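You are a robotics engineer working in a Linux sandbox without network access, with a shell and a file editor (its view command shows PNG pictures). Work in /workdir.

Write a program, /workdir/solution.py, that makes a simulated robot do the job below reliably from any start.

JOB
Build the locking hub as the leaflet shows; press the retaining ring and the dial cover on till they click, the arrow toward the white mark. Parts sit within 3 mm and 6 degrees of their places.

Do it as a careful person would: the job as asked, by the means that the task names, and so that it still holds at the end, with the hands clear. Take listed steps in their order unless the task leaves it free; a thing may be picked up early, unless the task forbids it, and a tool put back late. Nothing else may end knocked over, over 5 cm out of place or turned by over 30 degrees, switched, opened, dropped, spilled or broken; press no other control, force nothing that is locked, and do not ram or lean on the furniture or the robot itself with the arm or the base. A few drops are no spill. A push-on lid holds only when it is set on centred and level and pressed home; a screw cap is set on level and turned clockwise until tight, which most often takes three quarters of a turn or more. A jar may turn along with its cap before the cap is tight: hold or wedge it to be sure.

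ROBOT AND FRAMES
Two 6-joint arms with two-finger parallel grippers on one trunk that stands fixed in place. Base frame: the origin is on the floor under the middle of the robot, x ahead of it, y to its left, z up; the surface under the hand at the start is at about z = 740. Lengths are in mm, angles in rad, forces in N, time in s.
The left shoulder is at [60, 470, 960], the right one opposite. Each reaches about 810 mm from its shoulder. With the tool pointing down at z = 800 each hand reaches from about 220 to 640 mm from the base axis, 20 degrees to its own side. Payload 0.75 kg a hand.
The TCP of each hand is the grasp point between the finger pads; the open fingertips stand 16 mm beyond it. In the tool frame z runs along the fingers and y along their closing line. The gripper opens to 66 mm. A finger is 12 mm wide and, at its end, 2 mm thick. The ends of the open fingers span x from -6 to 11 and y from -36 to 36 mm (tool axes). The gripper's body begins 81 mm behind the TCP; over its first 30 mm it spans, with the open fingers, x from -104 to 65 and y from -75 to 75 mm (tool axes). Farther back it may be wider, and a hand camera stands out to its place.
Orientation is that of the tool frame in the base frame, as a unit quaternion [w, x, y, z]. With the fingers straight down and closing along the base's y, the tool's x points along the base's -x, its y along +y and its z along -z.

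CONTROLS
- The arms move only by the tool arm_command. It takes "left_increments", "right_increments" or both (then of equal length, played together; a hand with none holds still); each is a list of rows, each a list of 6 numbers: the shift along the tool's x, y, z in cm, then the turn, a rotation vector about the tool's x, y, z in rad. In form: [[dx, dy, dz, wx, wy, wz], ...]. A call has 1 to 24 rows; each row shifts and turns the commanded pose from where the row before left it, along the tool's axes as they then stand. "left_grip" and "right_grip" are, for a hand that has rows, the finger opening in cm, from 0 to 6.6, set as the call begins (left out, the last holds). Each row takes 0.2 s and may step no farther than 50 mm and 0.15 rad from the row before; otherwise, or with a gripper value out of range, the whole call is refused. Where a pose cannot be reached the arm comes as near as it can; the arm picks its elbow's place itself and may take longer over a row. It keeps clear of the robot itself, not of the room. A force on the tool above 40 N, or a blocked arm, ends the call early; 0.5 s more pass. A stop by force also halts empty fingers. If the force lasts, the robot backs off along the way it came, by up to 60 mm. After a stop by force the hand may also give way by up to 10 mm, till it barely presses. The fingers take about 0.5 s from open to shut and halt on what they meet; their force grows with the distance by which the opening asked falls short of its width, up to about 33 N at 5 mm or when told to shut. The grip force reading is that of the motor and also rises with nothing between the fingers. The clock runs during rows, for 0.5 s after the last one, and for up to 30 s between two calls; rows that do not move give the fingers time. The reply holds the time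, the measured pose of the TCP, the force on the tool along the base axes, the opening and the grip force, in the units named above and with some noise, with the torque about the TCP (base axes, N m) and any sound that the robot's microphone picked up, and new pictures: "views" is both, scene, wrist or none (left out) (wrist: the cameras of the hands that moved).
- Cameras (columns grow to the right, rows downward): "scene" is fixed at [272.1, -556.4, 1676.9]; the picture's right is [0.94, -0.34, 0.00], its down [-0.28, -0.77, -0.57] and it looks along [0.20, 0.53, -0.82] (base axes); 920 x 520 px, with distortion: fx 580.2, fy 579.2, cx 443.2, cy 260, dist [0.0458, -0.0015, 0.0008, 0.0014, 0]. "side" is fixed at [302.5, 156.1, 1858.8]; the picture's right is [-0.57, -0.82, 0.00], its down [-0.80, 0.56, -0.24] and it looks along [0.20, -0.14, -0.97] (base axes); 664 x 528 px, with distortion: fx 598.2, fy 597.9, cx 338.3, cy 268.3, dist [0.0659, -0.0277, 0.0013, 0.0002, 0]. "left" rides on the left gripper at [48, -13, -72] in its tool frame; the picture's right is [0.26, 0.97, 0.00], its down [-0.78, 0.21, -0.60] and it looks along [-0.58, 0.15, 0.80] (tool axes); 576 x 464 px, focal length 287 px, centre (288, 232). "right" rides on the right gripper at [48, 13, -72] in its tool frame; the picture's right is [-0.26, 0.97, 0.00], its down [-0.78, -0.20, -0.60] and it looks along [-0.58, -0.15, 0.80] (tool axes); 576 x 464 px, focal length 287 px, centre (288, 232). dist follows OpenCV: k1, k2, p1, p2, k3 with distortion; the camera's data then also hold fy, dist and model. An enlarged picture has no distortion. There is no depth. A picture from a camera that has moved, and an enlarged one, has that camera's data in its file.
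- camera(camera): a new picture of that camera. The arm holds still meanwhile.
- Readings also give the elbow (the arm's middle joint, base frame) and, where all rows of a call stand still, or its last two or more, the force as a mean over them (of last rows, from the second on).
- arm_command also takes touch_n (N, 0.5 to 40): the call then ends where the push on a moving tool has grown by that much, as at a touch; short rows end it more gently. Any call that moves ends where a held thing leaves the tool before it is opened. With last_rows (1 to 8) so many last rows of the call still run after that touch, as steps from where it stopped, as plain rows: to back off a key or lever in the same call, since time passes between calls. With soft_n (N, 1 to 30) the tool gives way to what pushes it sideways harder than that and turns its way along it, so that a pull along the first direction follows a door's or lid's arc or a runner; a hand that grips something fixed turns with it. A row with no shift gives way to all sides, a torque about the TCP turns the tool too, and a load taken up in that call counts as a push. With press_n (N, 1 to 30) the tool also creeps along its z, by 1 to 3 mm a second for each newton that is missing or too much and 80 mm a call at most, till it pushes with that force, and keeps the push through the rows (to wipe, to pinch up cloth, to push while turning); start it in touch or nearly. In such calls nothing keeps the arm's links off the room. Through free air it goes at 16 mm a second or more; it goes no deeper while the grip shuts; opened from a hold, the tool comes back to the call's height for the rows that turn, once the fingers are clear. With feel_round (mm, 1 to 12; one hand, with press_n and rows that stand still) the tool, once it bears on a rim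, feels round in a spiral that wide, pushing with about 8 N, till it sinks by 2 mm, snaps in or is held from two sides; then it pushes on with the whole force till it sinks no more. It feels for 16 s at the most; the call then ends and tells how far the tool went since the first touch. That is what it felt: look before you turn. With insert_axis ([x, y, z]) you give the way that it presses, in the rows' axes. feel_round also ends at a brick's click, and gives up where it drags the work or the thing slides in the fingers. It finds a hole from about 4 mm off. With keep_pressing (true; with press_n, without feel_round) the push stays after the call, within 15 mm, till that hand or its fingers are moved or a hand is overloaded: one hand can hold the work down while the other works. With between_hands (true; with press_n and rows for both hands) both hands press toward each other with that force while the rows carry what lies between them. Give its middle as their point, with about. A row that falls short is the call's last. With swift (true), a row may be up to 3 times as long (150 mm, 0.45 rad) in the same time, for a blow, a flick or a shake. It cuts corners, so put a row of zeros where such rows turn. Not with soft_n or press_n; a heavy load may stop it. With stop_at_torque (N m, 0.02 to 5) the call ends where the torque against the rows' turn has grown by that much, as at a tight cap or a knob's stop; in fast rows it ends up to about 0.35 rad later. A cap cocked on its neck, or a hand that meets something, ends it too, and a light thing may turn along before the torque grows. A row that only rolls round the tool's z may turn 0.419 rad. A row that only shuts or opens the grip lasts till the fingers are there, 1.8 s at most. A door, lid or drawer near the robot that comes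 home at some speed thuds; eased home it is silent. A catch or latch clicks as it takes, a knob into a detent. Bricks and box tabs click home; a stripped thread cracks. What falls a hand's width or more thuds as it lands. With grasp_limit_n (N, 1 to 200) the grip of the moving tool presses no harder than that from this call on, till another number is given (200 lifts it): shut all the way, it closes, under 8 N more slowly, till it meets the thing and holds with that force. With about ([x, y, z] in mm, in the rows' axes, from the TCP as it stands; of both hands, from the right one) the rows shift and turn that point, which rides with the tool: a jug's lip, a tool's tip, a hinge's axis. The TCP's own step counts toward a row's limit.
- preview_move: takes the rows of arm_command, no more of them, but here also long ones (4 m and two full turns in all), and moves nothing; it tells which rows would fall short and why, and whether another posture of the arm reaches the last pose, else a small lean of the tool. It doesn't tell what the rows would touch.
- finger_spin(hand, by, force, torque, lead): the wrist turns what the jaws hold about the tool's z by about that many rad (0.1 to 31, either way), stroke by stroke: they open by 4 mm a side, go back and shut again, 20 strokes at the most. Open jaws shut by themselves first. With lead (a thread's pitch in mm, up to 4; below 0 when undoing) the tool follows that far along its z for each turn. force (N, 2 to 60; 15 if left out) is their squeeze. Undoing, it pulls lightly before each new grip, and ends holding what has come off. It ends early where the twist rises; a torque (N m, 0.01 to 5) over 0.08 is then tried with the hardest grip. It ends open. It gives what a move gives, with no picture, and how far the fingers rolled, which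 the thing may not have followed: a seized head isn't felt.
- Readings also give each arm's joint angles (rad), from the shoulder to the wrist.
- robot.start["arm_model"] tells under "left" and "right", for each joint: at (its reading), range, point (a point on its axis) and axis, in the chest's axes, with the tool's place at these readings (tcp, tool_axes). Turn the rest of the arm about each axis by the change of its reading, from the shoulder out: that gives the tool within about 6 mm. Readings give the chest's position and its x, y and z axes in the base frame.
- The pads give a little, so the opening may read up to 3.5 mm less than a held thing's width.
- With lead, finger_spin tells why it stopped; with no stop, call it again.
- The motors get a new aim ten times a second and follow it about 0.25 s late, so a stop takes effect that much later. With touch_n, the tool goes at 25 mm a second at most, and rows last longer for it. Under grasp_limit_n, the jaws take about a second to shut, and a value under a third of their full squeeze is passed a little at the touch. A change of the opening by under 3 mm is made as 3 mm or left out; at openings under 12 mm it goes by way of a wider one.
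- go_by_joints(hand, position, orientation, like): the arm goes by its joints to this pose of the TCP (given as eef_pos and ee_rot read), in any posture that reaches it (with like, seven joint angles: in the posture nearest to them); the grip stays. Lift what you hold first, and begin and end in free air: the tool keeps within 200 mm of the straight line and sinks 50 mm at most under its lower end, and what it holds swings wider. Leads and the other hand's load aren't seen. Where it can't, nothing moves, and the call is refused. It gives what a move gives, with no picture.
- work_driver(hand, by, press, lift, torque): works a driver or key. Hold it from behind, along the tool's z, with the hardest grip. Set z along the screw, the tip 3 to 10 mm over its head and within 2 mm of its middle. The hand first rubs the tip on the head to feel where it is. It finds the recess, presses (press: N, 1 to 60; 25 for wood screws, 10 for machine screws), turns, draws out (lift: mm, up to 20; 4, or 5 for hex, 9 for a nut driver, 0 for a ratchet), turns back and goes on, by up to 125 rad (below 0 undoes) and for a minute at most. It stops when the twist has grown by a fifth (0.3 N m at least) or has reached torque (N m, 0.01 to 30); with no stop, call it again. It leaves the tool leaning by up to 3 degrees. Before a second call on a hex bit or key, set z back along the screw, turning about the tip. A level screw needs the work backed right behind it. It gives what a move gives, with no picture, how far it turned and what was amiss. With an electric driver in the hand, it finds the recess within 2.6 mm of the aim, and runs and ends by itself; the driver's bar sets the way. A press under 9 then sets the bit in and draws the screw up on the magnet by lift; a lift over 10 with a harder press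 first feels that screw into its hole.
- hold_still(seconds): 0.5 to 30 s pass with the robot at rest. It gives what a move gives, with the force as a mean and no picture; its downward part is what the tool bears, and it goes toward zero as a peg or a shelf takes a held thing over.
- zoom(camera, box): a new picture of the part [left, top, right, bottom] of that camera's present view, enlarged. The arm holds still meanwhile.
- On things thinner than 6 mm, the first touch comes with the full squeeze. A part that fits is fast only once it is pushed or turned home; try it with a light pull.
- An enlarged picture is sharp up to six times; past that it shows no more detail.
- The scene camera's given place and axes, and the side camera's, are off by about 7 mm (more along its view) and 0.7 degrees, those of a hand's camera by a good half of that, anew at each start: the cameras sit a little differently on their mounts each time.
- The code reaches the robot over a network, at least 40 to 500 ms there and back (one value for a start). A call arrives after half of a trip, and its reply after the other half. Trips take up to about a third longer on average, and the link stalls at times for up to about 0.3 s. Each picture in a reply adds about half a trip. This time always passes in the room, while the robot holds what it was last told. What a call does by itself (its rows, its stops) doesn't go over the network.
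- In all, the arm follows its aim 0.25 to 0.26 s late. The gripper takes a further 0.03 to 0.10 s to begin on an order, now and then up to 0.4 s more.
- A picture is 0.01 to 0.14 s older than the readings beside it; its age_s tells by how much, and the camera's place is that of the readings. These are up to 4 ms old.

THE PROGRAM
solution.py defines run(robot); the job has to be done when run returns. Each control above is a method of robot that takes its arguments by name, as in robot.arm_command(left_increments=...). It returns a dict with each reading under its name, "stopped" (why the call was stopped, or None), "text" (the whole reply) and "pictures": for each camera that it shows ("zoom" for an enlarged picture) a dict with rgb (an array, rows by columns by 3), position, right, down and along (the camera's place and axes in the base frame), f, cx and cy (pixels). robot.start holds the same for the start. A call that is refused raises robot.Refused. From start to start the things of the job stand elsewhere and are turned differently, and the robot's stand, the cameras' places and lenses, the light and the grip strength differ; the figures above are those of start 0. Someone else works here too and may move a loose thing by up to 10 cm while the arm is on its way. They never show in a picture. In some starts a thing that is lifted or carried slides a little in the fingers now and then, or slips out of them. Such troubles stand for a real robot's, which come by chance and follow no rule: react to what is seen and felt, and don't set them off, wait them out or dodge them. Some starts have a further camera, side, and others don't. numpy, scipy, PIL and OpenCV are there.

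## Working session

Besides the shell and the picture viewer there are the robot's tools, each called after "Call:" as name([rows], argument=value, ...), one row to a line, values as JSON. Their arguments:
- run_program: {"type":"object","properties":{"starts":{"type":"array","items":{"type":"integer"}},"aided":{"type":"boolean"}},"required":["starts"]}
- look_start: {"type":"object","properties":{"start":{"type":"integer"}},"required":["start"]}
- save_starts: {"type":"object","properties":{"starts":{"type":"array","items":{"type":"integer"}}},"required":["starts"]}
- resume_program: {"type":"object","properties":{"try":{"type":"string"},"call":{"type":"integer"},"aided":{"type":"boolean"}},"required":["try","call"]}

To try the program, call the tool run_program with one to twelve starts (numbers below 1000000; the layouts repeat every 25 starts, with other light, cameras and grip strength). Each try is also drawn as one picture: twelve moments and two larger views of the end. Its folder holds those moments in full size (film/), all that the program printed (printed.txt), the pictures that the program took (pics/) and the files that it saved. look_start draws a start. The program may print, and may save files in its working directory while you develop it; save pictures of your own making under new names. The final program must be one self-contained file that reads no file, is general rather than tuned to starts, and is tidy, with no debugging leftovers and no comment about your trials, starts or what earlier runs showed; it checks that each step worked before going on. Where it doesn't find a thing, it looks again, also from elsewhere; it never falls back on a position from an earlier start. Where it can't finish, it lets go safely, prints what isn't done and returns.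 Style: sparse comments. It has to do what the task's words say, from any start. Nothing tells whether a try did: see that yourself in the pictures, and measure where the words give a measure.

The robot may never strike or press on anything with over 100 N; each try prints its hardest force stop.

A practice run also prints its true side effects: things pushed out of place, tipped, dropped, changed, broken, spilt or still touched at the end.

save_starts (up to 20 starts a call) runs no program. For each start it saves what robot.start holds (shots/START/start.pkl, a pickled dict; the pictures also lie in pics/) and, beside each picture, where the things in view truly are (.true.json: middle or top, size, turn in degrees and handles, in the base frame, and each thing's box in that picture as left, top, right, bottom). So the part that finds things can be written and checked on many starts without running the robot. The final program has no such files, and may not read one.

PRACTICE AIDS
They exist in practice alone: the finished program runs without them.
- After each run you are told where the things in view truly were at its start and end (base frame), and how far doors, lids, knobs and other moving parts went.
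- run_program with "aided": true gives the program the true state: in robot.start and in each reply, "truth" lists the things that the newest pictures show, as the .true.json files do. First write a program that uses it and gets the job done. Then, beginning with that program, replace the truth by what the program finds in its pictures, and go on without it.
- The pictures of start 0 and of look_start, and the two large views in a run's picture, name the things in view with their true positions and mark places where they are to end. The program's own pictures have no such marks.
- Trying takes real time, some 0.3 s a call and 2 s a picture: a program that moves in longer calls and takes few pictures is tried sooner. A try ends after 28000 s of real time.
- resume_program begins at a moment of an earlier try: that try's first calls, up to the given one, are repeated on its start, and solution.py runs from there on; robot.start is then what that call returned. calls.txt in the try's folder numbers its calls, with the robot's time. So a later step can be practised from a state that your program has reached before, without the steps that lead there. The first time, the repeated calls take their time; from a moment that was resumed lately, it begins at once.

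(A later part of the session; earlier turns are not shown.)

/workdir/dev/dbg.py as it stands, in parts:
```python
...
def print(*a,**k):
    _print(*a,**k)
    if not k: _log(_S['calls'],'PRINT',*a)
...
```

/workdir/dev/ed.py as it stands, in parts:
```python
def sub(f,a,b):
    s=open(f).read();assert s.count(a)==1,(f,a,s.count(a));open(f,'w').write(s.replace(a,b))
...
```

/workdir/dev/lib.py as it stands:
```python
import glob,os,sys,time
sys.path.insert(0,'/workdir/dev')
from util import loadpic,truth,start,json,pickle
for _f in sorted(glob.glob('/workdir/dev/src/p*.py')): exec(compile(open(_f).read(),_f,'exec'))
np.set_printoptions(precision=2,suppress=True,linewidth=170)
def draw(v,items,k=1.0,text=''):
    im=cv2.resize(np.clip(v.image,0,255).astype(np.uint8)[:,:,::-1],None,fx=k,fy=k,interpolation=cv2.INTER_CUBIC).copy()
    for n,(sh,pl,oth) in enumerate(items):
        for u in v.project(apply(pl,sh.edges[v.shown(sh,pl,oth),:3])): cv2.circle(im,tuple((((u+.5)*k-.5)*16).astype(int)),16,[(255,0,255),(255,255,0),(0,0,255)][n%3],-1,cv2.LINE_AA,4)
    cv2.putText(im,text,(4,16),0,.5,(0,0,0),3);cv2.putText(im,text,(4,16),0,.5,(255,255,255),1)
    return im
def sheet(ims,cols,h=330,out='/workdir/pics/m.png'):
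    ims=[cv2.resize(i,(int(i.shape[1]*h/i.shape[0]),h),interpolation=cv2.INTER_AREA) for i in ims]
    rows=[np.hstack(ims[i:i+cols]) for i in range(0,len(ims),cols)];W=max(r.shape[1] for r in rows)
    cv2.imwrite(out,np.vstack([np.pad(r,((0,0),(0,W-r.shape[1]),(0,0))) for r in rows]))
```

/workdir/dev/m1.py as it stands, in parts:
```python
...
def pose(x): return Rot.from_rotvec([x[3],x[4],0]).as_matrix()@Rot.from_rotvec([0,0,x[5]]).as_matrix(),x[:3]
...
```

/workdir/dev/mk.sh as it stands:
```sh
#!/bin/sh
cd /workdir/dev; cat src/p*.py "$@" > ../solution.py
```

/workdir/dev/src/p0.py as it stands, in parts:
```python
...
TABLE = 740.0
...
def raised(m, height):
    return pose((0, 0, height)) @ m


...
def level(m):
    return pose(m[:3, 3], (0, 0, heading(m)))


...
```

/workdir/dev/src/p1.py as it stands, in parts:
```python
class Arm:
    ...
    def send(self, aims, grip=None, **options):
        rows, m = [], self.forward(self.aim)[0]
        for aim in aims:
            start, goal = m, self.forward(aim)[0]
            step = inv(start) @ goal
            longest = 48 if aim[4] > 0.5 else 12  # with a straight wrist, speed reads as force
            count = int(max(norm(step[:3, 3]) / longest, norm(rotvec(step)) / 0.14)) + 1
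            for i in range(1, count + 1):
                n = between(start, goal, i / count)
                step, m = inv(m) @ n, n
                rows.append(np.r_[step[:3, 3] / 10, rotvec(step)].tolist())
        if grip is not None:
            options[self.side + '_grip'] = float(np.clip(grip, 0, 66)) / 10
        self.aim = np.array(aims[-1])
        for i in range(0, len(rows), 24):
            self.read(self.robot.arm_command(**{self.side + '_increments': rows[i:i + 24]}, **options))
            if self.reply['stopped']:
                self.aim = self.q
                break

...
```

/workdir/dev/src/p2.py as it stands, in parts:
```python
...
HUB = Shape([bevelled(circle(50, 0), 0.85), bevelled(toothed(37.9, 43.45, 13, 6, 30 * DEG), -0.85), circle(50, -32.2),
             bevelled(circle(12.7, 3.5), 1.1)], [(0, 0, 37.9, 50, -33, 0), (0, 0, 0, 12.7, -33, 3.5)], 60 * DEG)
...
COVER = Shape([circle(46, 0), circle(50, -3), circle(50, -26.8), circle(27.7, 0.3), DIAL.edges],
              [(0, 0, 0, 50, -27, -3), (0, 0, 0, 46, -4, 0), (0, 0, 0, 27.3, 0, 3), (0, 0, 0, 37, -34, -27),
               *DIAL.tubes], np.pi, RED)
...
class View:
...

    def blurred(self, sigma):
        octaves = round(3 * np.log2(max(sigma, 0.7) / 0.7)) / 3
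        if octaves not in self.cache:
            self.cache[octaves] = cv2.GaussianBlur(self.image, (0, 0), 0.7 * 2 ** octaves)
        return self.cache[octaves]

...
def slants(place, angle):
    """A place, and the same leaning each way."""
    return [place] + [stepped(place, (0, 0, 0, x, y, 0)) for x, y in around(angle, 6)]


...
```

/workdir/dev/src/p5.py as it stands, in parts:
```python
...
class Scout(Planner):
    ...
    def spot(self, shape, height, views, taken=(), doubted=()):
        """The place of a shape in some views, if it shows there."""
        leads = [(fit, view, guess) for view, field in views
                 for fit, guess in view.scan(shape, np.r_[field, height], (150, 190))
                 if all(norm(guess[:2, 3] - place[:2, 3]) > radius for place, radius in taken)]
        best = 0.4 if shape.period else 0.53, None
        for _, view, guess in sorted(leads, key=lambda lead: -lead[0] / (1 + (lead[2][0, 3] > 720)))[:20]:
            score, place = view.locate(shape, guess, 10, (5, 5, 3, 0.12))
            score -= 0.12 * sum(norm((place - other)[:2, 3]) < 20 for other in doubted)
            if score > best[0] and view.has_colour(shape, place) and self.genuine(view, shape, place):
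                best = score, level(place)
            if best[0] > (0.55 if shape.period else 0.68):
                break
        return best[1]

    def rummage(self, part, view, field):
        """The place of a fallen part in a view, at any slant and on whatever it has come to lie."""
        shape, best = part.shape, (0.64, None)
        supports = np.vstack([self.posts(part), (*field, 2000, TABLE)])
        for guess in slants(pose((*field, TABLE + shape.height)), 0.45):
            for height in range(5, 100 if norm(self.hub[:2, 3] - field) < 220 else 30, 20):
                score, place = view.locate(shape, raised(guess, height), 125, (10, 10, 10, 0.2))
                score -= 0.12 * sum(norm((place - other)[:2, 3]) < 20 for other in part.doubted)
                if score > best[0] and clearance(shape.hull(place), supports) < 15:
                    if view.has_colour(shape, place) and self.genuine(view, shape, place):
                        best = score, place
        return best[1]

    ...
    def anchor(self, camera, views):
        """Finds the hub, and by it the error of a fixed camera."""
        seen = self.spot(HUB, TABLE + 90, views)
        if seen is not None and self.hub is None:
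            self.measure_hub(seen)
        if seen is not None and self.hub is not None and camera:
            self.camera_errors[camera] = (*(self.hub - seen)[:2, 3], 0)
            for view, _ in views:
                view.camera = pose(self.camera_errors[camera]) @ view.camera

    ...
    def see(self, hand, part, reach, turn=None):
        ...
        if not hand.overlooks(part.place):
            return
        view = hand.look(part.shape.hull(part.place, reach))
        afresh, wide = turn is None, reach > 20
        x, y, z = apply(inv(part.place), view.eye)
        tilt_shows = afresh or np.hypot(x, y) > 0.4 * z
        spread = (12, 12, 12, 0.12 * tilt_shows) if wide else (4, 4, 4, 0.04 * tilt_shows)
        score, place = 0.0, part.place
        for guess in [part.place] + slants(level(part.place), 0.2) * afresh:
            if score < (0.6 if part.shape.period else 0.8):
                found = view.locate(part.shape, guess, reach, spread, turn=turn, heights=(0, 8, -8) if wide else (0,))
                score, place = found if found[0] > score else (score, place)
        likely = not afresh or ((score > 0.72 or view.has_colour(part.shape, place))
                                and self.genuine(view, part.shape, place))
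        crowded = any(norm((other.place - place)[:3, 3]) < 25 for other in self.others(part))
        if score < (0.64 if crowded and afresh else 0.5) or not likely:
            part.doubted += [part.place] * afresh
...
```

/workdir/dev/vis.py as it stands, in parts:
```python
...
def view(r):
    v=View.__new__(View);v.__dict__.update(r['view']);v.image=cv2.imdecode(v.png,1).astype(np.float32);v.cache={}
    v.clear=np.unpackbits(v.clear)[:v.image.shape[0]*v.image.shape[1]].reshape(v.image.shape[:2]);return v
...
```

Call:
run_program(starts=[1019], aided=true)

```text
start 1019: the program ran to its end; ended at 986 s after 577 calls; force stops 0; side effects: none; picture: runs/061_start1019/film.png
truly, at the start (base frame, mm): thrust washer middle [495.0, 155.0, 762.0], turned -90.0 degrees; drive gear middle [499.0, -36.0, 759.0], turned -56.0 degrees; return spring middle [544.0, 278.0, 747.0], turned -121.0 degrees; dial spring middle [444.0, -310.0, 746.0], turned -170.0 degrees; clutch ring middle [318.0, -332.0, 746.0], turned 160.0 degrees; cam cup middle [565.0, -373.0, 753.0], turned -160.0 degrees; retaining ring middle [495.0, 65.0, 762.0], turned -90.0 degrees; dial cover middle [314.0, -478.0, 766.0], turned 20.0 degrees; parts board middle [550.0, 110.0, 750.0], turned -90.0 degrees
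truly, at the end (base frame, mm): thrust washer middle [560.0, -150.0, 797.0], turned -162.0 degrees; drive gear middle [560.0, -150.0, 812.0], turned -90.0 degrees; return spring middle [558.0, -151.0, 802.0], turned 169.0 degrees; dial spring middle [560.0, -150.0, 843.0], turned -165.0 degrees; clutch ring middle [560.0, -149.0, 815.0], turned 90.0 degrees; cam cup middle [560.0, -150.0, 834.0], turned -125.0 degrees; retaining ring middle [560.0, -150.0, 828.0], turned -160.0 degrees; dial cover middle [314.0, -478.0, 766.0], turned 20.0 degrees
Trying again: the dial cover is not where it was.
Trying again: the dial cover is not where it was.
Trying again: the dial cover is not where it was.
Trying again: the dial cover is not where it was.
Stopped: the dial cover was not found. Not fitted: dial cover
```

```bash
cd /workdir/dev; grep -n "fit dial cover" ../runs/061_start1019/log.txt; awk '/fit dial cover/{f=1} f' ../runs/061_start1019/log.txt | head -50 | cut -c1-220; cat vis.py; grep -m2 "survey (" ../runs/061_start1019/log.txt
```

```text
385:410 fit dial cover
410 fit dial cover
  410 plan (0) right lean 14 q [-0.13 -1.16  2.22  0.26  0.61 -2.28] spot None
   v154 COVER r50 0.42 [ 319.5 -479.8  761.7] d [ 8.3 -6.8  6.5] tilt [-1.  -2.7] yaw -63.6 2.2s
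   v155 COVER r50 0.42 [ 319.5 -479.8  761.7] d [ 8.3 -6.8  6.5] tilt [-1.  -2.7] yaw -63.6 2.2s
   v156 COVER r50 0.42 [ 319.5 -479.7  761.8] d [ 8.3 -6.8  6.6] tilt [-0.9 -2.6] yaw -63.9 2.3s
   v157 COVER r50 0.31 [ 317.3 -480.5  764.8] d [ 6.1 -7.5  9.5] tilt [10.1 -6. ] yaw -62.6 2.4s
   v158 COVER r50 0.33 [ 322.7 -478.4  764.1] d [11.5 -5.5  8.8] tilt [6.9 3.6] yaw -85.0 2.4s
   v159 COVER r50 0.36 [ 315.4 -477.6  765.2] d [ 4.2 -4.6  9.9] tilt [0.6 7.7] yaw -71.8 2.2s
   v160 COVER r50 0.45 [ 315.2 -477.4  767.8] d [ 4.  -4.4 12.5] tilt [-2.3  3.7] yaw -88.3 2.3s
   v161 COVER r50 0.35 [ 316.3 -476.4  764. ] d [ 5.1 -3.4  8.7] tilt [-7.9 -6.8] yaw -153.1 2.2s
412 PRINT Trying again: the dial cover is not where it was.
412 recover
413 find dial cover
413 survey  
  spot 162 COVER 
  spot 163 COVER 0.81
  426 survey (13) hub [ 558. -143.  827.] board 315 thrust [-2.  7.] drive [-2.  7.] retaining [-2.  7.] return [0. 8.] clutch [-2.  6.] cam [-2.  7.] dial [-2.  7.] dial [-3.  5.]
  426 plan (0) right lean 14 q [-0.13 -1.16  2.22  0.26  0.61 -2.28] spot None
   v163 COVER r50 0.42 [ 318.8 -480.1  764.4] d [ 7.6 -7.2  9.3] tilt [-1.1 -0.2] yaw -65.0 2.2s
   v164 COVER r50 0.42 [ 318.8 -480.1  764.4] d [ 7.6 -7.2  9.3] tilt [-1.1 -0.2] yaw -65.0 2.2s
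   v165 COVER r50 0.42 [ 319.2 -479.8  762.1] d [ 8. -7.  7.] tilt [-0.8 -2.7] yaw -63.9 2.3s
   v166 COVER r50 0.32 [ 317.  -480.8  765.2] d [ 5.8 -7.9 10.1] tilt [ 8.2 -6.8] yaw -61.1 2.3s
   v167 COVER r50 0.36 [ 319.4 -479.4  765.1] d [ 8.2 -6.5 10.1] tilt [2.2 1.3] yaw -83.9 2.3s
   v168 COVER r50 0.37 [ 315.1 -477.7  765.5] d [ 3.9 -4.9 10.5] tilt [0.1 7.2] yaw -71.4 2.1s
   v169 COVER r50 0.45 [ 314.9 -477.7  767.6] d [ 3.7 -4.8 12.6] tilt [-2.5  3.7] yaw -87.3 2.2s
   v170 COVER r50 0.36 [ 315.9 -476.7  764.5] d [ 4.7 -3.9  9.5] tilt [-7.1 -7.2] yaw -151.2 2.2s
428 PRINT Trying again: the dial cover is not where it was.
428 recover
429 find dial cover
429 survey  
  spot 171 COVER 
  spot 172 COVER 0.81
  442 survey (13) hub [ 558. -143.  827.] board 315 thrust [-2.  7.] drive [-2.  7.] retaining [-2.  7.] return [0. 8.] clutch [-2.  6.] cam [-2.  7.] dial [-2.  7.] dial [-3.  5.]
  442 plan (0) right lean 14 q [-0.13 -1.16  2.22  0.26  0.61 -2.28] spot None
   v172 COVER r50 0.46 [ 315.5 -478.6  769. ] d [ 4.2 -5.7 13.9] tilt [ 1.1 -0. ] yaw -64.3 2.2s
   v173 COVER r50 0.46 [ 315.5 -478.6  769. ] d [ 4.2 -5.7 13.9] tilt [ 1.1 -0. ] yaw -64.3 2.3s
   v174 COVER r50 0.37 [ 319.  -481.5  761.5] d [ 7.8 -8.6  6.4] tilt [-1.2 -6. ] yaw -57.0 2.5s
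   v175 COVER r50 0.32 [ 316.6 -480.7  765.2] d [ 5.4 -7.8 10.1] tilt [ 8.4 -6.9] yaw -61.5 2.4s
   v176 COVER r50 0.40 [ 319.1 -479.3  765. ] d [ 7.9 -6.4  9.9] tilt [2.  1.3] yaw -76.3 2.4s
   v177 COVER r50 0.40 [ 314.8 -477.6  766. ] d [ 3.6 -4.7 10.9] tilt [0.5 6.5] yaw -71.0 2.2s
   v178 COVER r50 0.47 [ 314.6 -477.7  767.7] d [ 3.4 -4.8 12.6] tilt [-2.7  3.3] yaw -86.2 2.3s
   v179 COVER r50 0.36 [ 314.  -478.8  763.9] d [ 2.8 -5.9  8.8] tilt [-7.3 -2.7] yaw -17.3 2.2s
444 PRINT Trying again: the dial cover is not where it was.
444 recover
445 find dial cover
445 survey  
  spot 180 COVER 
  spot 183 COVER 0.81/0.24/0.26
  458 survey (13) hub [ 558. -143.  827.] board 315 thrust [-2.  7.] drive [-2.  7.] retaining [-2.  7.] return [0. 8.] clutch [-2.  6.] cam [-2.  7.] dial [-2.  7.] dial [-3.  5.]
  458 plan (0) right lean 14 q [-0.13 -1.16  2.22  0.26  0.61 -2.28] spot None
from lib import *
def load(run):
    L=[];f=open(glob.glob(f'/workdir/runs/{run}*/vis.pkl')[0],'rb')
    while True:
        try: L.append(pickle.load(f))
        except EOFError: return L
def view(r):
    v=View.__new__(View);v.__dict__.update(r['view']);v.image=cv2.imdecode(v.png,1).astype(np.float32);v.cache={}
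    v.clear=np.unpackbits(v.clear)[:v.image.shape[0]*v.image.shape[1]].reshape(v.image.shape[:2]);return v
def oth(r): return [(globals()[a],b) for a,b in r['others']]
def show(r,n,place=None):
    return draw(view(r),[(globals()[r['shape']],r['place'] if place is None else place,oth(r))],text='%s %s %.2f'%(n,r['shape'],r['score']))
if __name__=='__main__':
    L=load(sys.argv[1]);ids=[]
    for a in sys.argv[2:]:
        ids+=list(range(int(a.split(':')[0]),int(a.split(':')[1])+1)) if ':' in a else [int(a)]
    ids=[i for i in ids if i<len(L)]
    sheet([show(L[i],i) for i in ids],min(4,len(ids)) if len(ids)>6 else min(3,len(ids)),320 if len(ids)>6 else 440)
  17 survey (17) hub [ 558. -144.  825.] board 273 thrust [-1.  9.] drive [-3.  8.] retaining [-1.  8.] return [-3.  5.] clutch [-3.  5.] cam [-3.  5.] dial [-2.  5.] dial [-3.  5.]
  426 survey (13) hub [ 558. -143.  827.] board 315 thrust [-2.  7.] drive [-2.  7.] retaining [-2.  7.] return [0. 8.] clutch [-2.  6.] cam [-2.  7.] dial [-2.  7.] dial [-3.  5.]
```

```bash
cd /workdir/dev; cat > t30.py <<'E'
import re,glob,numpy as np,collections
D=collections.defaultdict(list)
for f in sorted(glob.glob('/workdir/runs/05[46]_*/log.txt')+glob.glob('/workdir/runs/061*/log.txt')):
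    prev=''
    for l in open(f):
        m=re.match(r'\s+v\d+ (\w+) r50 ([\d.]+) \[(.*?)\] d \[(.*?)\]',l)
        if m and ' r50 ' not in prev:
            p=np.array(m[3].split(),float);d=np.array(m[4].split(),float)
            D[m[1]].append((p[2]-d[2],d[2],np.hypot(*d[:2]),float(m[2]),p[2]))
        prev=l
for k,v in D.items():
    v=np.array(v);print(k,len(v))
    for n,c in zip(('guess z','dz','dxy','score','z'),v.T): print('   ',n,np.percentile(c,[0,5,25,50,75,95,100]).round(2))
E
python t30.py
```

```text
WASHER 53
    guess z [742.2  743.82 746.9  751.9  754.7  756.58 758.1 ]
    dz [-11.4   -8.74  -5.7    1.8    7.    11.46  14.5 ]
    dxy [ 0.73  1.35  3.72  6.1   9.36 15.51 20.09]
    score [0.82 0.84 0.86 0.88 0.88 0.9  0.9 ]
    z [737.2  738.48 741.8  755.2  761.5  764.08 768.1 ]
GEAR 46
    guess z [759.1  762.42 765.45 767.3  768.78 770.98 773.9 ]
    dz [-12.4   -4.2   -1.48   0.35   3.     7.35  10.6 ]
    dxy [ 0.45  1.11  2.66  4.19  9.61 19.69 26.58]
    score [0.48 0.76 0.81 0.84 0.86 0.89 0.9 ]
    z [761.5  762.82 764.08 766.35 769.48 776.28 777.9 ]
RING 47
    guess z [743.5  745.22 746.95 753.5  756.2  764.77 765.7 ]
    dz [-14.4   -8.07  -4.85  -0.9    7.25  10.93  13.7 ]
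    dxy [ 0.58  1.27  2.34  4.68 10.26 15.54 18.6 ]
    score [0.79 0.81 0.83 0.84 0.85 0.88 0.88]
    z [737.7  739.4  742.35 761.7  763.8  766.18 766.5 ]
RETURN_SPRING 34
    guess z [741.8  743.86 748.35 750.6  752.92 758.5  758.9 ]
    dz [-11.8   -9.04  -0.8    1.55   4.1    9.4   15.7 ]
    dxy [ 0.14  0.55  2.57  4.41  9.1  23.64 40.08]
    score [0.49 0.56 0.72 0.75 0.78 0.82 0.84]
    z [746.9  747.4  749.05 751.25 752.7  759.72 763.5 ]
CLUTCH 29
    guess z [744.1  749.3  752.   753.8  755.9  758.24 759.7 ]
    dz [-8.5  -7.96 -4.1  -2.5   0.4   2.52  7.3 ]
    dxy [0.2  0.9  1.61 2.75 4.16 6.16 7.07]
    score [0.84 0.85 0.89 0.9  0.92 0.93 0.94]
    z [749.9  750.08 750.8  751.4  752.2  753.5  754.  ]
CUP 27
    guess z [752.5  753.53 754.5  756.2  758.15 763.09 769.  ]
    dz [-12.1   -8.07  -2.4   -0.5    0.95   2.56   3.1 ]
    dxy [ 0.51  0.65  1.86  2.83  4.22  7.22 10.1 ]
    score [0.74 0.79 0.82 0.84 0.85 0.86 0.87]
    z [754.4  754.53 754.9  755.3  756.25 756.84 760.  ]
DIAL_SPRING 26
    guess z [747.1  747.32 749.82 750.8  752.02 753.75 754.9 ]
    dz [-4.5  -4.38 -2.1  -0.85  0.48  2.18  2.6 ]
    dxy [0.5  1.01 1.51 2.7  4.28 6.64 7.38]
    score [0.82 0.84 0.86 0.86 0.87 0.88 0.88]
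    z [747.3  747.35 749.3  749.95 750.68 751.98 752.6 ]
COVER 37
    guess z [755.1  755.1  768.5  771.9  774.7  779.08 779.6 ]
    dz [-8.5  -6.14 -1.7  -0.1   2.4  10.12 13.9 ]
    dxy [ 0.72  1.01  1.99  2.91  4.56 10.35 10.73]
    score [0.4  0.42 0.67 0.7  0.74 0.78 0.82]
    z [761.7  765.04 771.5  771.8  772.6  773.96 777.  ]
```

```bash
cd /workdir/dev; cat ed.py; cat > e.py <<'E'
from ed import *
sub('p2',"""    def blurred(self, sigma):""","""    def at_height(self, place, height):
        \"\"\"The level place at a height on the same line of sight.\"\"\"
        ray = place[:3, 3] - self.eye
        return pose(ray * (height - place[2, 3]) / ray[2]) @ level(place)

    def blurred(self, sigma):""")
sub('p5',"best = score, level(place)","best = score, view.at_height(place, height)")
sub('p5',"self.spot(HUB, TABLE + 90, views)","self.spot(HUB, TABLE + 87, views)")
sub('p5',"shape, best = part.shape, (0.64, None)","shape, best = part.shape, (0.52 if part.shape is COVER else 0.64, None)")
sub('p5',"for guess in [part.place] + slants(level(part.place), 0.2) * afresh:","for guess in [part.place] + [raised(part.place, 20), *slants(level(part.place), 0.2)] * afresh:")
E
python e.py; ./mk.sh dbg.py; grep -n "at_height\|raised(part.place, 20)" src/*; awk 'length>120' src/*
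```

```text
def sub(f,a,b):
    s=open(f).read();assert s.count(a)==1,(f,a,s.count(a));open(f,'w').write(s.replace(a,b))
def cut(f,a,b,new=''):
    s=open(f).read();assert s.count(a)==1,(f,a,s.count(a));i=s.index(a);j=s.index(b,i+1) if b else len(s);open(f,'w').write(s[:i]+new+s[j:])Traceback (most recent call last):
  File "/workdir/dev/e.py", line 2, in <module>
    sub('p2',"""    def blurred(self, sigma):""","""    def at_height(self, place, height):
    ~~~^^^^^^^^^^^^^^^^^^^^^^^^^^^^^^^^^^^^^^^^^^^^^^^^^^^^^^^^^^^^^^^^^^^^^^^^^^^^^^^^^^^^
            \"\"\"The level place at a height on the same line of sight.\"\"\"
            ^^^^^^^^^^^^^^^^^^^^^^^^^^^^^^^^^^^^^^^^^^^^^^^^^^^^^^^^^^^^^^^^^^
    ...<2 lines>...
    
    
        def blurred(self, sigma):""")
        ^^^^^^^^^^^^^^^^^^^^^^^^^^^^^
  File "/workdir/dev/ed.py", line 2, in sub
    s=open(f).read();assert s.count(a)==1,(f,a,s.count(a));open(f,'w').write(s.replace(a,b))
      ~~~~^^^
FileNotFoundError: [Errno 2] No such file or directory: 'p2'
```

```bash
cd /workdir/dev; sed -i "s#sub('p\([0-9]\)'#sub('src/p\1.py'#" e.py; python e.py; ./mk.sh dbg.py; grep -n "at_height\|raised(part.place, 20)" src/*; awk 'length>120' src/*; grep -h -m1 "survey (" ../runs/05[46]_*/log.txt | grep -o "hub \[[^]]*\]" | awk '{print $NF}' | sort | uniq -c; cat brief.sh; cat chk.py
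```

```text
src/p2.py:188:    def at_height(self, place, height):
src/p5.py:84:                best = score, view.at_height(place, height)
src/p5.py:187:        for guess in [part.place] + [raised(part.place, 20), *slants(level(part.place), 0.2)] * afresh:
      3 824.]
      5 825.]
      5 826.]
      6 827.]
      4 828.]
      1 831.]
#!/bin/bash
# brief.sh RUNPREFIX [fromline]: main lines of a log
for d in /workdir/runs/$1*; do echo "== $d"; grep -E '^[0-9]+ |plan|!!|watch|see_seat|press|descend False|survey|Error|Failed|Again' $d/log.txt | sed -E 's/descend False.* ([^ ]+ [^ ]+ [^ ]+)$/descend False .. \1/' | cut -c1-${W:-150}; done
import glob,sys,re
for d in sorted(glob.glob('/workdir/runs/%s*'%sys.argv[1])):
    L=open(d+'/log.txt').read().split('\n')
    print(d[-12:],*[re.sub(r'PRINT Trying again: the ','',l) for l in L if 'PRINT' in l],*['F@'+l.split()[0] for l in L if '!!' in l and 'its limit' in l],'pushes',sum(' push ' in l for l in L),sep=' | ')
```

Call:
run_program(starts=[1019,404,407,416,421,410], aided=true)

```text
start 1019: the program ran to its end; ended at 640 s after 448 calls; force stops 0; side effects: none; picture: runs/062_start1019/film.png
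truly, at the start (base frame, mm): thrust washer middle [495.0, 155.0, 762.0], turned -90.0 degrees; drive gear middle [499.0, -36.0, 759.0], turned -56.0 degrees; return spring middle [544.0, 278.0, 747.0], turned -121.0 degrees; dial spring middle [444.0, -310.0, 746.0], turned -170.0 degrees; clutch ring middle [318.0, -332.0, 746.0], turned 160.0 degrees; cam cup middle [565.0, -373.0, 753.0], turned -160.0 degrees; retaining ring middle [495.0, 65.0, 762.0], turned -90.0 degrees; dial cover middle [314.0, -478.0, 766.0], turned 20.0 degrees; parts board middle [550.0, 110.0, 750.0], turned -90.0 degrees
truly, at the end (base frame, mm): thrust washer middle [560.0, -149.0, 797.0], turned -164.0 degrees; drive gear middle [560.0, -150.0, 812.0], turned -90.0 degrees; return spring middle [560.0, -149.0, 802.0], turned 167.0 degrees; dial spring middle [559.0, -149.0, 843.0], turned -150.0 degrees; clutch ring middle [560.0, -150.0, 815.0], turned 90.0 degrees; cam cup middle [560.0, -150.0, 834.0], turned -125.0 degrees; retaining ring middle [560.0, -150.0, 828.0], turned -158.0 degrees; dial cover middle [560.0, -150.0, 848.0], turned -91.0 degrees

start 404: the program ran to its end; ended at 1023 s after 590 calls; force stops 0; side effects: none; picture: runs/062_start404/film.png
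truly, at the start (base frame, mm): thrust washer middle [505.0, 245.0, 762.0], turned -87.0 degrees; drive gear middle [378.0, 22.0, 753.0], turned -101.0 degrees; return spring middle [679.0, 238.0, 755.0], turned 79.0 degrees; dial spring middle [324.0, -343.0, 746.0], turned 118.0 degrees; clutch ring middle [522.0, -273.0, 746.0], turned -159.0 degrees; cam cup middle [328.0, -187.0, 753.0], turned 54.0 degrees; retaining ring middle [510.0, 155.0, 762.0], turned -87.0 degrees; dial cover middle [701.0, -312.0, 766.0], turned 91.0 degrees; parts board middle [562.0, 203.0, 750.0], turned -87.0 degrees
truly, at the end (base frame, mm): thrust washer middle [560.0, -50.0, 797.0], turned -127.0 degrees; drive gear middle [560.0, -50.0, 812.0], turned -90.0 degrees; return spring middle [560.0, -50.0, 802.0], turned -73.0 degrees; dial spring middle [559.0, -51.0, 843.0], turned -149.0 degrees; clutch ring middle [561.0, -50.0, 815.0], turned -150.0 degrees; cam cup middle [560.0, -51.0, 834.0], turned -3.0 degrees; retaining ring middle [560.0, -50.0, 828.0], turned -146.0 degrees; dial cover middle [560.0, -50.0, 848.0], turned -90.0 degrees; parts board middle [562.0, 203.0, 750.0], turned -87.0 degrees
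Trying again: the return spring is not in the fingers.
Trying again: the return spring is not in the fingers.

start 407: the program ran to its end; ended at 943 s after 550 calls; force stops 0; side effects: none; picture: runs/062_start407/film.png
truly, at the start (base frame, mm): thrust washer middle [467.0, 229.0, 762.0], turned -87.0 degrees; drive gear middle [406.0, 142.0, 760.0], turned 2.0 degrees; return spring middle [664.0, 148.0, 752.0], turned 119.0 degrees; dial spring middle [326.0, 29.0, 746.0], turned -53.0 degrees; clutch ring middle [589.0, -293.0, 746.0], turned 36.0 degrees; cam cup middle [445.0, -265.0, 753.0], turned -178.0 degrees; retaining ring middle [472.0, 139.0, 762.0], turned -87.0 degrees; dial cover middle [550.0, -443.0, 766.0], turned 157.0 degrees; parts board middle [525.0, 187.0, 750.0], turned -87.0 degrees
truly, at the end (base frame, mm): thrust washer middle [560.0, -50.0, 797.0], turned -167.0 degrees; drive gear middle [560.0, -50.0, 812.0], turned -30.0 degrees; return spring middle [559.0, -51.0, 802.0], turned -145.0 degrees; dial spring middle [560.0, -51.0, 843.0], turned -79.0 degrees; clutch ring middle [561.0, -50.0, 815.0], turned 30.0 degrees; cam cup middle [560.0, -50.0, 834.0], turned 125.0 degrees; retaining ring middle [560.0, -50.0, 828.0], turned -150.0 degrees; dial cover middle [560.0, -50.0, 848.0], turned -91.0 degrees; parts board middle [525.0, 187.0, 750.0], turned -87.0 degrees
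Trying again: the clutch ring is not in the fingers.
Trying again: the cam cup is not where it was.

start 416: the program ran to its end; ended at 799 s after 528 calls; force stops 0; side effects: none; picture: runs/062_start416/film.png
truly, at the start (base frame, mm): thrust washer middle [482.0, 269.0, 762.0], turned -85.0 degrees; drive gear middle [572.0, 75.0, 757.0], turned -128.0 degrees; return spring middle [675.0, 206.0, 753.0], turned -93.0 degrees; dial spring middle [357.0, -257.0, 746.0], turned -90.0 degrees; clutch ring middle [500.0, -296.0, 746.0], turned -99.0 degrees; cam cup middle [603.0, -258.0, 753.0], turned 148.0 degrees; retaining ring middle [490.0, 179.0, 762.0], turned -85.0 degrees; dial cover middle [640.0, -419.0, 766.0], turned -32.0 degrees; parts board middle [540.0, 229.0, 750.0], turned -85.0 degrees
truly, at the end (base frame, mm): thrust washer middle [560.0, -50.0, 797.0], turned -149.0 degrees; drive gear middle [560.0, -50.0, 812.0], turned -90.0 degrees; return spring middle [560.0, -51.0, 802.0], turned 118.0 degrees; dial spring middle [559.0, -51.0, 843.0], turned 2.0 degrees; clutch ring middle [560.0, -50.0, 815.0], turned -151.0 degrees; cam cup middle [559.0, -51.0, 834.0], turned 179.0 degrees; retaining ring middle [560.0, -50.0, 828.0], turned -143.0 degrees; dial cover middle [560.0, -50.0, 848.0], turned -90.0 degrees; parts board middle [540.0, 229.0, 750.0], turned -85.0 degrees

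start 421: the program ran to its end; ended at 600 s after 463 calls; force stops 1, the hardest at 40 N; side effects: none; picture: runs/062_start421/film.png
truly, at the start (base frame, mm): thrust washer middle [524.0, 119.0, 762.0], turned -87.0 degrees; drive gear middle [597.0, 255.0, 753.0], turned -153.0 degrees; return spring middle [289.0, -71.0, 747.0], turned 90.0 degrees; dial spring middle [421.0, 63.0, 746.0], turned -16.0 degrees; clutch ring middle [348.0, -253.0, 746.0], turned -82.0 degrees; cam cup middle [373.0, -360.0, 753.0], turned 6.0 degrees; retaining ring middle [529.0, 29.0, 762.0], turned -87.0 degrees; dial cover middle [706.0, -542.0, 766.0], turned -54.0 degrees; parts board middle [581.0, 77.0, 750.0], turned -87.0 degrees
truly, at the end (base frame, mm): thrust washer middle [561.0, -150.0, 797.0], turned -152.0 degrees; drive gear middle [560.0, -150.0, 812.0], turned 150.0 degrees; return spring middle [560.0, -150.0, 802.0], turned 59.0 degrees; dial spring middle [559.0, -150.0, 843.0], turned -30.0 degrees; clutch ring middle [560.0, -149.0, 815.0], turned -150.0 degrees; cam cup middle [560.0, -150.0, 834.0], turned 64.0 degrees; retaining ring middle [560.0, -150.0, 828.0], turned -97.0 degrees; dial cover middle [560.0, -150.0, 848.0], turned -91.0 degrees
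Trying again: the arm was stopped on its way.

start 410: the program ran to its end; ended at 782 s after 445 calls; force stops 0; side effects: none; picture: runs/062_start410/film.png
truly, at the start (base frame, mm): thrust washer middle [445.0, 140.0, 762.0], turned -97.0 degrees; drive gear middle [689.0, 128.0, 753.0], turned -64.0 degrees; return spring middle [389.0, -208.0, 747.0], turned 129.0 degrees; dial spring middle [496.0, -294.0, 746.0], turned 77.0 degrees; clutch ring middle [563.0, -380.0, 746.0], turned 17.0 degrees; cam cup middle [342.0, -461.0, 753.0], turned -87.0 degrees; retaining ring middle [434.0, 50.0, 762.0], turned -97.0 degrees; dial cover middle [712.0, -480.0, 766.0], turned -80.0 degrees; parts board middle [494.0, 89.0, 750.0], turned -97.0 degrees
truly, at the end (base frame, mm): thrust washer middle [560.0, -150.0, 797.0], turned -174.0 degrees; drive gear middle [560.0, -150.0, 812.0], turned -90.0 degrees; return spring middle [560.0, -149.0, 802.0], turned 118.0 degrees; dial spring middle [559.0, -150.0, 843.0], turned 80.0 degrees; clutch ring middle [560.0, -150.0, 815.0], turned 30.0 degrees; cam cup middle [560.0, -150.0, 834.0], turned -116.0 degrees; retaining ring middle [560.0, -150.0, 828.0], turned -63.0 degrees; dial cover middle [560.0, -150.0, 848.0], turned -91.0 degrees
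Trying again: the return spring is not where it was.
```

```bash
cd /workdir/dev; grep -n -B12 -A10 "its limit" ../runs/062_start421/log.txt | cut -c1-260; sed -i 's#/workdir/runs/05\[46\]_\*/log.txt#/workdir/runs/062_*/log.txt#; s#+glob.glob(./workdir/runs/061\*/log.txt.)##' t30.py; python t30.py | grep -v "guess z\|    z"
```

```text
349-   v134 STUDDED_HUB r12 0.80 [ 562.4 -156.1  824. ] d [ 2.  -4.7 -2.9] tilt [0.  0.4] yaw 178.9 0.1s
350-  382 grip (1) 31 -> 31.1
351-   v135 COVER r45 0.77 [ 708.8 -542.6  774. ] d [1.7 1.1 3.8] tilt [-1.1  0. ] yaw -143.7 0.3s
352-383 pick right dial cover 
353-  388 descend True 0.4,-0.9,12 1.2,0.8,11 0.3,1.2,8 0.1,1.5,3 -0.6,1.1,-0
354-   v136 COVER r7 0.74 [ 708.4 -543.3  773.3] d [ 0.8 -0.8 -0.6] tilt [-0.2 -0.1] yaw -144.4 0.1s
355-  394 descend True -1.2,2.0,18 -0.9,1.2,13 -0.3,1.1,11 -0.3,0.5,8 -1.0,0.4,3 -1.0,0.1,-1
356-   v137 COVER r4 0.74 [ 708.2 -543.2  773.1] d [-0.1  0.2 -0.3] tilt [-0.  0.] yaw -144.7 0.1s
357-  396 grip (1) 0 -> 13.7
358-      T dial cover [703.0, -542.0, 786.0] -54.0 1
359-   v138 COVER r4 0.75 [ 705.4 -542.7  793.5] d [-0.7  0.5  0.6] tilt [ 1.  -0.2] yaw -144.1 0.1s
360-398 insert dial cover
361:  399 !! stopped in row 4 (right hand): the force on the tool passed its limit at 40 N (the readings are from after the stop); the commanded pose is now the measured one
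362-      T dial cover [686.0, -539.0, 780.0] -55.0 5
363-399 PRINT Trying again: the arm was stopped on its way.
364-399 recover
365-      T dial cover [684.0, -539.0, 817.0] -55.0 5
366-400 put_down right 
367-      T dial cover [517.0, -57.0, 884.0] -40.0 6
368-      T dial cover [325.0, 76.0, 768.0] -29.0 3
369-  404 descend False 8.4,-5.2,20 7.1,-3.9,20 4.5,-1.9,19(F5)
370-      T dial cover [320.0, 80.0, 766.0] -30.0 0
371-  405 grip (1) 31 -> 30.7
WASHER 12
    dz [-8.7  -8.04 -4.88  1.95  5.32  6.61  7.  ]
    dxy [ 1.78  1.85  3.    3.26  8.2  15.94 20.62]
    score [0.85 0.86 0.87 0.88 0.88 0.88 0.89]
GEAR 10
    dz [-5.8  -4.86 -2.52 -0.6   0.2   1.94  3.2 ]
    dxy [ 1.1   1.55  2.66  4.52  8.27 17.57 19.79]
    score [0.76 0.77 0.81 0.84 0.85 0.87 0.87]
RING 10
    dz [-6.5  -5.69 -3.05  3.75  6.82  8.19  9.  ]
    dxy [ 0.58  0.89  2.02  4.58  8.46 16.87 18.  ]
    score [0.81 0.81 0.83 0.86 0.86 0.87 0.87]
RETURN_SPRING 13
    dz [-9.6 -8.4 -6.6 -4.4  0.2  6.9  8.1]
    dxy [ 2.1   2.33  4.46  6.24 10.66 15.33 16.24]
    score [0.48 0.5  0.73 0.75 0.77 0.79 0.81]
CLUTCH 7
    dz [-5.2  -5.11 -4.8  -4.1  -3.45 -3.33 -3.3 ]
    dxy [2.22 2.28 2.46 2.94 3.22 5.93 7.08]
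    score [0.84 0.85 0.88 0.89 0.92 0.93 0.93]
CUP 7
    dz [-5.1  -5.04 -4.75 -4.3  -1.95  1.85  2.9 ]
    dxy [0.22 1.04 3.06 3.45 5.04 5.51 5.56]
    score [0.83 0.83 0.83 0.83 0.84 0.86 0.86]
DIAL_SPRING 6
    dz [-6.5  -6.25 -5.5  -5.25 -4.25 -1.45 -0.6 ]
    dxy [2.25 2.51 3.4  3.8  3.92 4.04 4.09]
    score [0.84 0.84 0.84 0.86 0.86 0.87 0.87]
COVER 8
    dz [-8.1  -7.82 -4.75 -2.1   0.45  1.26  1.3 ]
    dxy [ 2.97  3.1   4.16  5.69  8.71 13.76 15.  ]
    score [0.63 0.63 0.65 0.69 0.71 0.82 0.85]
```

```bash
cd /workdir/dev; sed -n 342,349p ../runs/062_start421/log.txt | cut -c1-200; sed -n 371,400p ../runs/062_start421/log.txt | cut -c1-200; cat verb.py; cat res.sh; ls ../runs/062_start421/*.pkl
```

```text
   v131 DIAL_SPRING r8 0.83 [ 559.4 -150.6  846.5] d [-1.   0.8 -0.6] tilt [-0.  -0.1] yaw 179.8 0.0s
  375 see_seat (3) [ 1.  -0.8 -0.6] tilt [0.  0.1] yaw -0.0
375 fit dial cover
  375 plan (0) right lean 29 q [ 0.   -0.28  0.49 -0.4   1.1   1.09] spot None
   v132 COVER r50 0.69 [ 706.6 -543.9  769.7] d [ 2.4 -4.9 -7.3] tilt [0.3 0.1] yaw 35.0 2.7s
   v133 DIAL r2 0.69 [ 706.5 -543.8  769.9] d [-0.1  0.1  0.3] tilt [0.3 0. ] yaw -143.7 0.1s
  377 plan (0) right lean 29 q [-0.24 -0.26  0.5   0.49  1.07 -1.04] spot None
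   v134 STUDDED_HUB r12 0.80 [ 562.4 -156.1  824. ] d [ 2.  -4.7 -2.9] tilt [0.  0.4] yaw 178.9 0.1s
  405 grip (1) 31 -> 30.7
  406 plan (0) right lean 19 q [ 1.12 -0.48  0.87  0.02  0.88  0.07] spot None
  408 grip (1) 66 -> 65.5
   v139 COVER r50 0.85 [321.1  79.5 773.9] d [-3.   1.5  1.2] tilt [-0.  -0.7] yaw -120.3 0.7s
   v140 DIAL r2 0.77 [321.1  79.7 773.7] d [-0.   0.2 -0.2] tilt [-0.  -0.7] yaw -120.0 0.1s
  409 plan (0) right lean 19 q [ 1.12 -0.5   0.9   0.02  0.85  0.07] spot None
   v141 STUDDED_HUB r12 0.83 [ 560.5 -153.4  825. ] d [-2.   2.2  1.1] tilt [0.4 0.3] yaw 179.5 0.1s
  413 grip (1) 31 -> 30.7
   v142 COVER r45 0.78 [322.3  78.5 773.1] d [ 1.2  0.  -0.2] tilt [-0.3 -0.1] yaw -120.3 0.1s
414 pick right dial cover 
  423 descend True -0.3,0.5,14 -1.4,-0.8,11 -1.1,-0.3,11 -1.4,0.1,11 -0.6,2.2,12 0.0,1.8,10 0.0,0.2,7 -0.4,-0.2,4 -0.3,-0.5,-0
   v143 COVER r7 0.78 [322.7  78.2 773. ] d [ 0.6 -0.1 -0.1] tilt [-0.1 -0.2] yaw -120.4 0.1s
  431 descend True -0.8,-0.3,17 -1.1,-0.4,15 -0.3,0.3,13 0.3,0.3,9 0.7,0.9,8 -0.2,0.7,5 -0.1,0.8,2 0.0,0.1,-2
   v144 COVER r4 0.77 [322.9  78.  772.8] d [ 0.3 -0.1 -0.2] tilt [-0.1  0. ] yaw -120.7 0.1s
      T dial cover [320.0, 81.0, 766.0] -30.0 0
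  433 grip (1) 0 -> 13.7
      T dial cover [320.0, 78.0, 797.0] -30.0 1
   v145 COVER r4 0.73 [322.1  75.  803.9] d [-0.4  0.5  0.1] tilt [-0.3  0.7] yaw -120.9 0.1s
435 insert dial cover
      T dial cover [556.0, -150.0, 894.0] -90.0 1
   v146 COVER r4 0.74 [ 556.8 -153.7  897.8] d [-0.  -0.5 -0.3] tilt [ 0.7 -1.3] yaw 179.8 0.1s
   v147 COVERED_HUB r12 0.61 [ 560.3 -152.2  825.1] d [-0.8  0.8  0.1] tilt [0.  0.3] yaw -179.9 0.2s
  437 watch (1) [ 4.3  0.8 72.8] tilt [-0.8  1.3] yaw 0.3
      T dial cover [556.0, -149.0, 875.0] -90.0 1
  441 descend True -3.6,0.2,3 -0.9,1.2,2 -0.1,1.4,2 1.5,-0.2,-1
      T dial cover [562.0, -150.0, 871.0] -90.0 1
   v148 COVER r4 0.73 [ 562.5 -153.3  874.3] d [-0.3  0.4  0. ] tilt [-0.4  1.3] yaw 179.1 0.1s
   v149 COVERED_HUB r12 0.59 [ 561.2 -153.3  824.6] d [ 0.1 -0.3 -0.4] tilt [0.6 0. ] yaw 179.3 0.2s
  442 watch (1) [-1.4  0.2 49.3] tilt [ 0.4 -1.3] yaw -0.4
  451 descend True 1.3,0.3,20 1.6,1.5,19 0.1,0.8,16 -0.9,0.2,12 -0.5,0.7,10 -0.6,0.4,6 0.4,1.1,5 0.6,0.1,2 0.6,0.2,1(F7) -0.1,1.0,0
_send=Arm.send
def _vs(s,aims,*a,**k):
    q0=s.q.copy()
    try: _send(s,aims,*a,**k)
    finally:
        if not _S.get('quiet') and len(aims)>1: _log('     send',s.side,len(aims),'q0',q0,'aim0',np.array(aims[0]),'aimN',np.array(aims[-1]),'\n        q',np.array(s.reply[s.side+'_joint angles']),'at',s.tool[:3,3],'F',s.force,s.reply['stopped'])
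        if s.reply['stopped']: _log(np.array(aims)[:10],s.reply['text'][:300])
Arm.send=_vs
_fit3=Job.fit
def _one(s,p):
    _fit3(s,p)
    if _CFG.get('one'): raise Failed('test ends')
Job.fit=_one
#!/bin/bash
# res.sh RUNPREFIX CALL
ls /workdir/runs/$1*/state_$2.pkl > /workdir/dev/resume.txt && cat /workdir/dev/resume.txt && cd /workdir/dev && ./mk.sh dbg.py
../runs/062_start421/state_11.pkl
../runs/062_start421/state_167.pkl
../runs/062_start421/state_218.pkl
../runs/062_start421/state_259.pkl
../runs/062_start421/state_298.pkl
../runs/062_start421/state_336.pkl
../runs/062_start421/state_375.pkl
../runs/062_start421/state_79.pkl
../runs/062_start421/vis.pkl
```

```bash
cd /workdir/dev; echo '{"exec":"verb.py","one":1}' > cfg.json; ./res.sh 062_start421 375
```

```text
/workdir/runs/062_start421/state_375.pkl
```

Call:
resume_program(try="062_start421", call=375, aided=true)

```text
start 421: the program ran to its end; ended at 592 s after 83 calls; force stops 1, the hardest at 40 N; side effects: none; picture: runs/063_start421/film.png
truly, at the start (base frame, mm): thrust washer middle [524.0, 119.0, 762.0], turned -87.0 degrees; drive gear middle [597.0, 255.0, 753.0], turned -153.0 degrees; return spring middle [289.0, -71.0, 747.0], turned 90.0 degrees; dial spring middle [421.0, 63.0, 746.0], turned -16.0 degrees; clutch ring middle [348.0, -253.0, 746.0], turned -82.0 degrees; cam cup middle [373.0, -360.0, 753.0], turned 6.0 degrees; retaining ring middle [529.0, 29.0, 762.0], turned -87.0 degrees; dial cover middle [706.0, -542.0, 766.0], turned -54.0 degrees; parts board middle [581.0, 77.0, 750.0], turned -87.0 degrees
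truly, at the end (base frame, mm): thrust washer middle [561.0, -150.0, 797.0], turned -152.0 degrees; drive gear middle [560.0, -150.0, 812.0], turned 150.0 degrees; return spring middle [560.0, -150.0, 802.0], turned 59.0 degrees; dial spring middle [558.0, -149.0, 843.0], turned -31.0 degrees; clutch ring middle [560.0, -149.0, 815.0], turned -150.0 degrees; cam cup middle [559.0, -149.0, 834.0], turned 64.0 degrees; retaining ring middle [560.0, -150.0, 828.0], turned -97.0 degrees; dial cover middle [560.0, -150.0, 848.0], turned -90.0 degrees
Trying again: the arm was stopped on its way.
Stopped: test ends. Not fitted: dial cover
```

```bash
cd /workdir/dev; grep -n -B14 -A24 "its limit" ../runs/063_start421/log.txt | cut -c1-260 | head -60
```

```text
12-        q [-0.24  1.08  0.    0.64  0.47  1.16 -0.99] at [ 704.7 -542.8  830.5] F [-16.6   4.4   0.9] None
13-  382 grip (1) 31 -> 31.1
14-   v3 COVER r45 0.75 [ 709.  -543.   773.7] d [1.3 1.4 4.5] tilt [-1.   0.1] yaw -143.8 0.1s
15-383 pick right dial cover 
16-  387 descend True 1.7,-0.3,12 1.9,0.9,11 0.1,1.2,4 -0.2,1.2,1
17-   v4 COVER r7 0.74 [ 708.  -543.1  773.2] d [-0.  -0.2 -0.4] tilt [-0.2 -0.2] yaw -144.3 0.0s
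18-  393 descend True -0.1,1.6,19 -0.3,1.6,17 -0.3,0.8,11 -0.5,-0.0,6 1.3,-1.2,4 -0.3,-0.3,-1
19-   v5 COVER r4 0.75 [ 708.1 -543.3  773.3] d [ 0.2 -0.   0.1] tilt [-0.  0.] yaw -144.5 0.1s
20-  395 grip (1) 0 -> 13.7
21-      T dial cover [705.0, -542.0, 786.0] -55.0 1
22-     send right 4 q0 [-0.23 -0.27  0.5   0.46  1.06 -1.04] aim0 [-0.24 -0.32  0.49  0.46  1.08 -1.03] aimN [-0.24 -0.35  0.47  0.45  1.12 -1.  ] 
23-        q [-0.24  1.1   0.    0.64  0.44  1.14 -0.99] at [ 705.5 -544.9  818. ] F [-1.5  0.5 -8.2] None
24-   v6 COVER r4 0.76 [ 707.  -543.1  793. ] d [-0.   0.3 -0.1] tilt [ 0.9 -0.2] yaw -144.2 0.1s
25-397 insert dial cover
26:  398 !! stopped in row 3 (right hand): the force on the tool passed its limit at 40 N (the readings are from after the stop); the commanded pose is now the measured one
27-      T dial cover [690.0, -539.0, 772.0] -54.0 4
28-     send right 37 q0 [-0.24 -0.28  0.45  0.44  1.13 -1.  ] aim0 [-0.24 -0.38  0.49  0.44  1.16 -0.98] aimN [ 0.65 -0.73  0.96 -0.29  1.01  0.77] 
29:        q [-0.24  1.09  0.    0.69  0.43  1.15 -0.99] at [ 692.5 -542.1  804.9] F [ 4.4 -1.8 -2.4] stopped in row 3 (right hand): the force on the tool passed its limit at 40 N (the readings are from after the stop); the commanded pose is now the measured o
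30-[[-0.24 -0.38  0.49  0.44  1.16 -0.98]
31- [-0.24 -0.42  0.5   0.43  1.2  -0.97]
32- [-0.24 -0.46  0.5   0.42  1.23 -0.95]
33- [-0.24 -0.5   0.47  0.42  1.28 -0.93]
34- [-0.24 -0.52  0.44  0.41  1.33 -0.9 ]
35- [-0.2  -0.53  0.47  0.39  1.31 -0.85]
36- [-0.18 -0.54  0.48  0.37  1.3  -0.8 ]
37- [-0.15 -0.55  0.5   0.34  1.29 -0.74]
38- [-0.12 -0.56  0.52  0.32  1.28 -0.69]
39- [-0.09 -0.57  0.53  0.3   1.27 -0.64]] time_s: 509.0
40-left_eef_pos: [287.8, 423.1, 988.9]
41-left_ee_rot: [-0.002, 0.099, 0.995, -0.029]
42-left_ft_force: [0.2, -0.9, -0.8]
43-left_moment: [0.06, 0.03, 0.0]
44-left_width: 65.9
45-left_gripper_force: 0.2
46-left_joint angles: [0.154, -0.389, 0.0, 2.201, 0.059, 1.332, -0.061]
47-left_elbow: [2.0, 478.9, 1259.9]
48-398 PRINT Trying again: the arm was stopped on its way.
49-398 recover
50-      T dial cover [688.0, -539.0, 810.0] -54.0 4
51-     send right 5 q0 [-0.24 -0.29  0.5   0.44  1.15 -0.99] aim0 [-0.24 -0.34  0.49  0.43  1.17 -0.98] aimN [-0.24 -0.38  0.45  0.42  1.24 -0.95] 
52-        q [-0.24  1.04  0.    0.67  0.42  1.23 -0.96] at [ 690.6 -541.9  843. ] F [-1.9  0.2 -8.3] None
53-399 put_down right 
```

```bash
cd /workdir/dev; cat > e.py <<'E'
from ed import *
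sub('src/p1.py',"longest = 48 if aim[4] > 0.5 else 12  # with a straight wrist, speed reads as force","longest = 48 if aim[2] > 0.62 and aim[4] > 0.5 else 12  # with a straight joint, speed reads as force")
E
python e.py; ./res.sh 062_start421 375
```

```text
/workdir/runs/062_start421/state_375.pkl
```

Call:
resume_program(try="062_start421", call=375, aided=true)

```text
start 421: the program ran to its end; ended at 564 s after 56 calls; force stops 0; side effects: none; picture: runs/064_start421/film.png
truly, at the start (base frame, mm): thrust washer middle [524.0, 119.0, 762.0], turned -87.0 degrees; drive gear middle [597.0, 255.0, 753.0], turned -153.0 degrees; return spring middle [289.0, -71.0, 747.0], turned 90.0 degrees; dial spring middle [421.0, 63.0, 746.0], turned -16.0 degrees; clutch ring middle [348.0, -253.0, 746.0], turned -82.0 degrees; cam cup middle [373.0, -360.0, 753.0], turned 6.0 degrees; retaining ring middle [529.0, 29.0, 762.0], turned -87.0 degrees; dial cover middle [706.0, -542.0, 766.0], turned -54.0 degrees; parts board middle [581.0, 77.0, 750.0], turned -87.0 degrees
truly, at the end (base frame, mm): clutch ring middle [560.0, -149.0, 815.0], turned -150.0 degrees; cam cup middle [559.0, -149.0, 834.0], turned 64.0 degrees; dial cover middle [560.0, -150.0, 848.0], turned -90.0 degrees
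Stopped: test ends. Not fitted: dial cover
```

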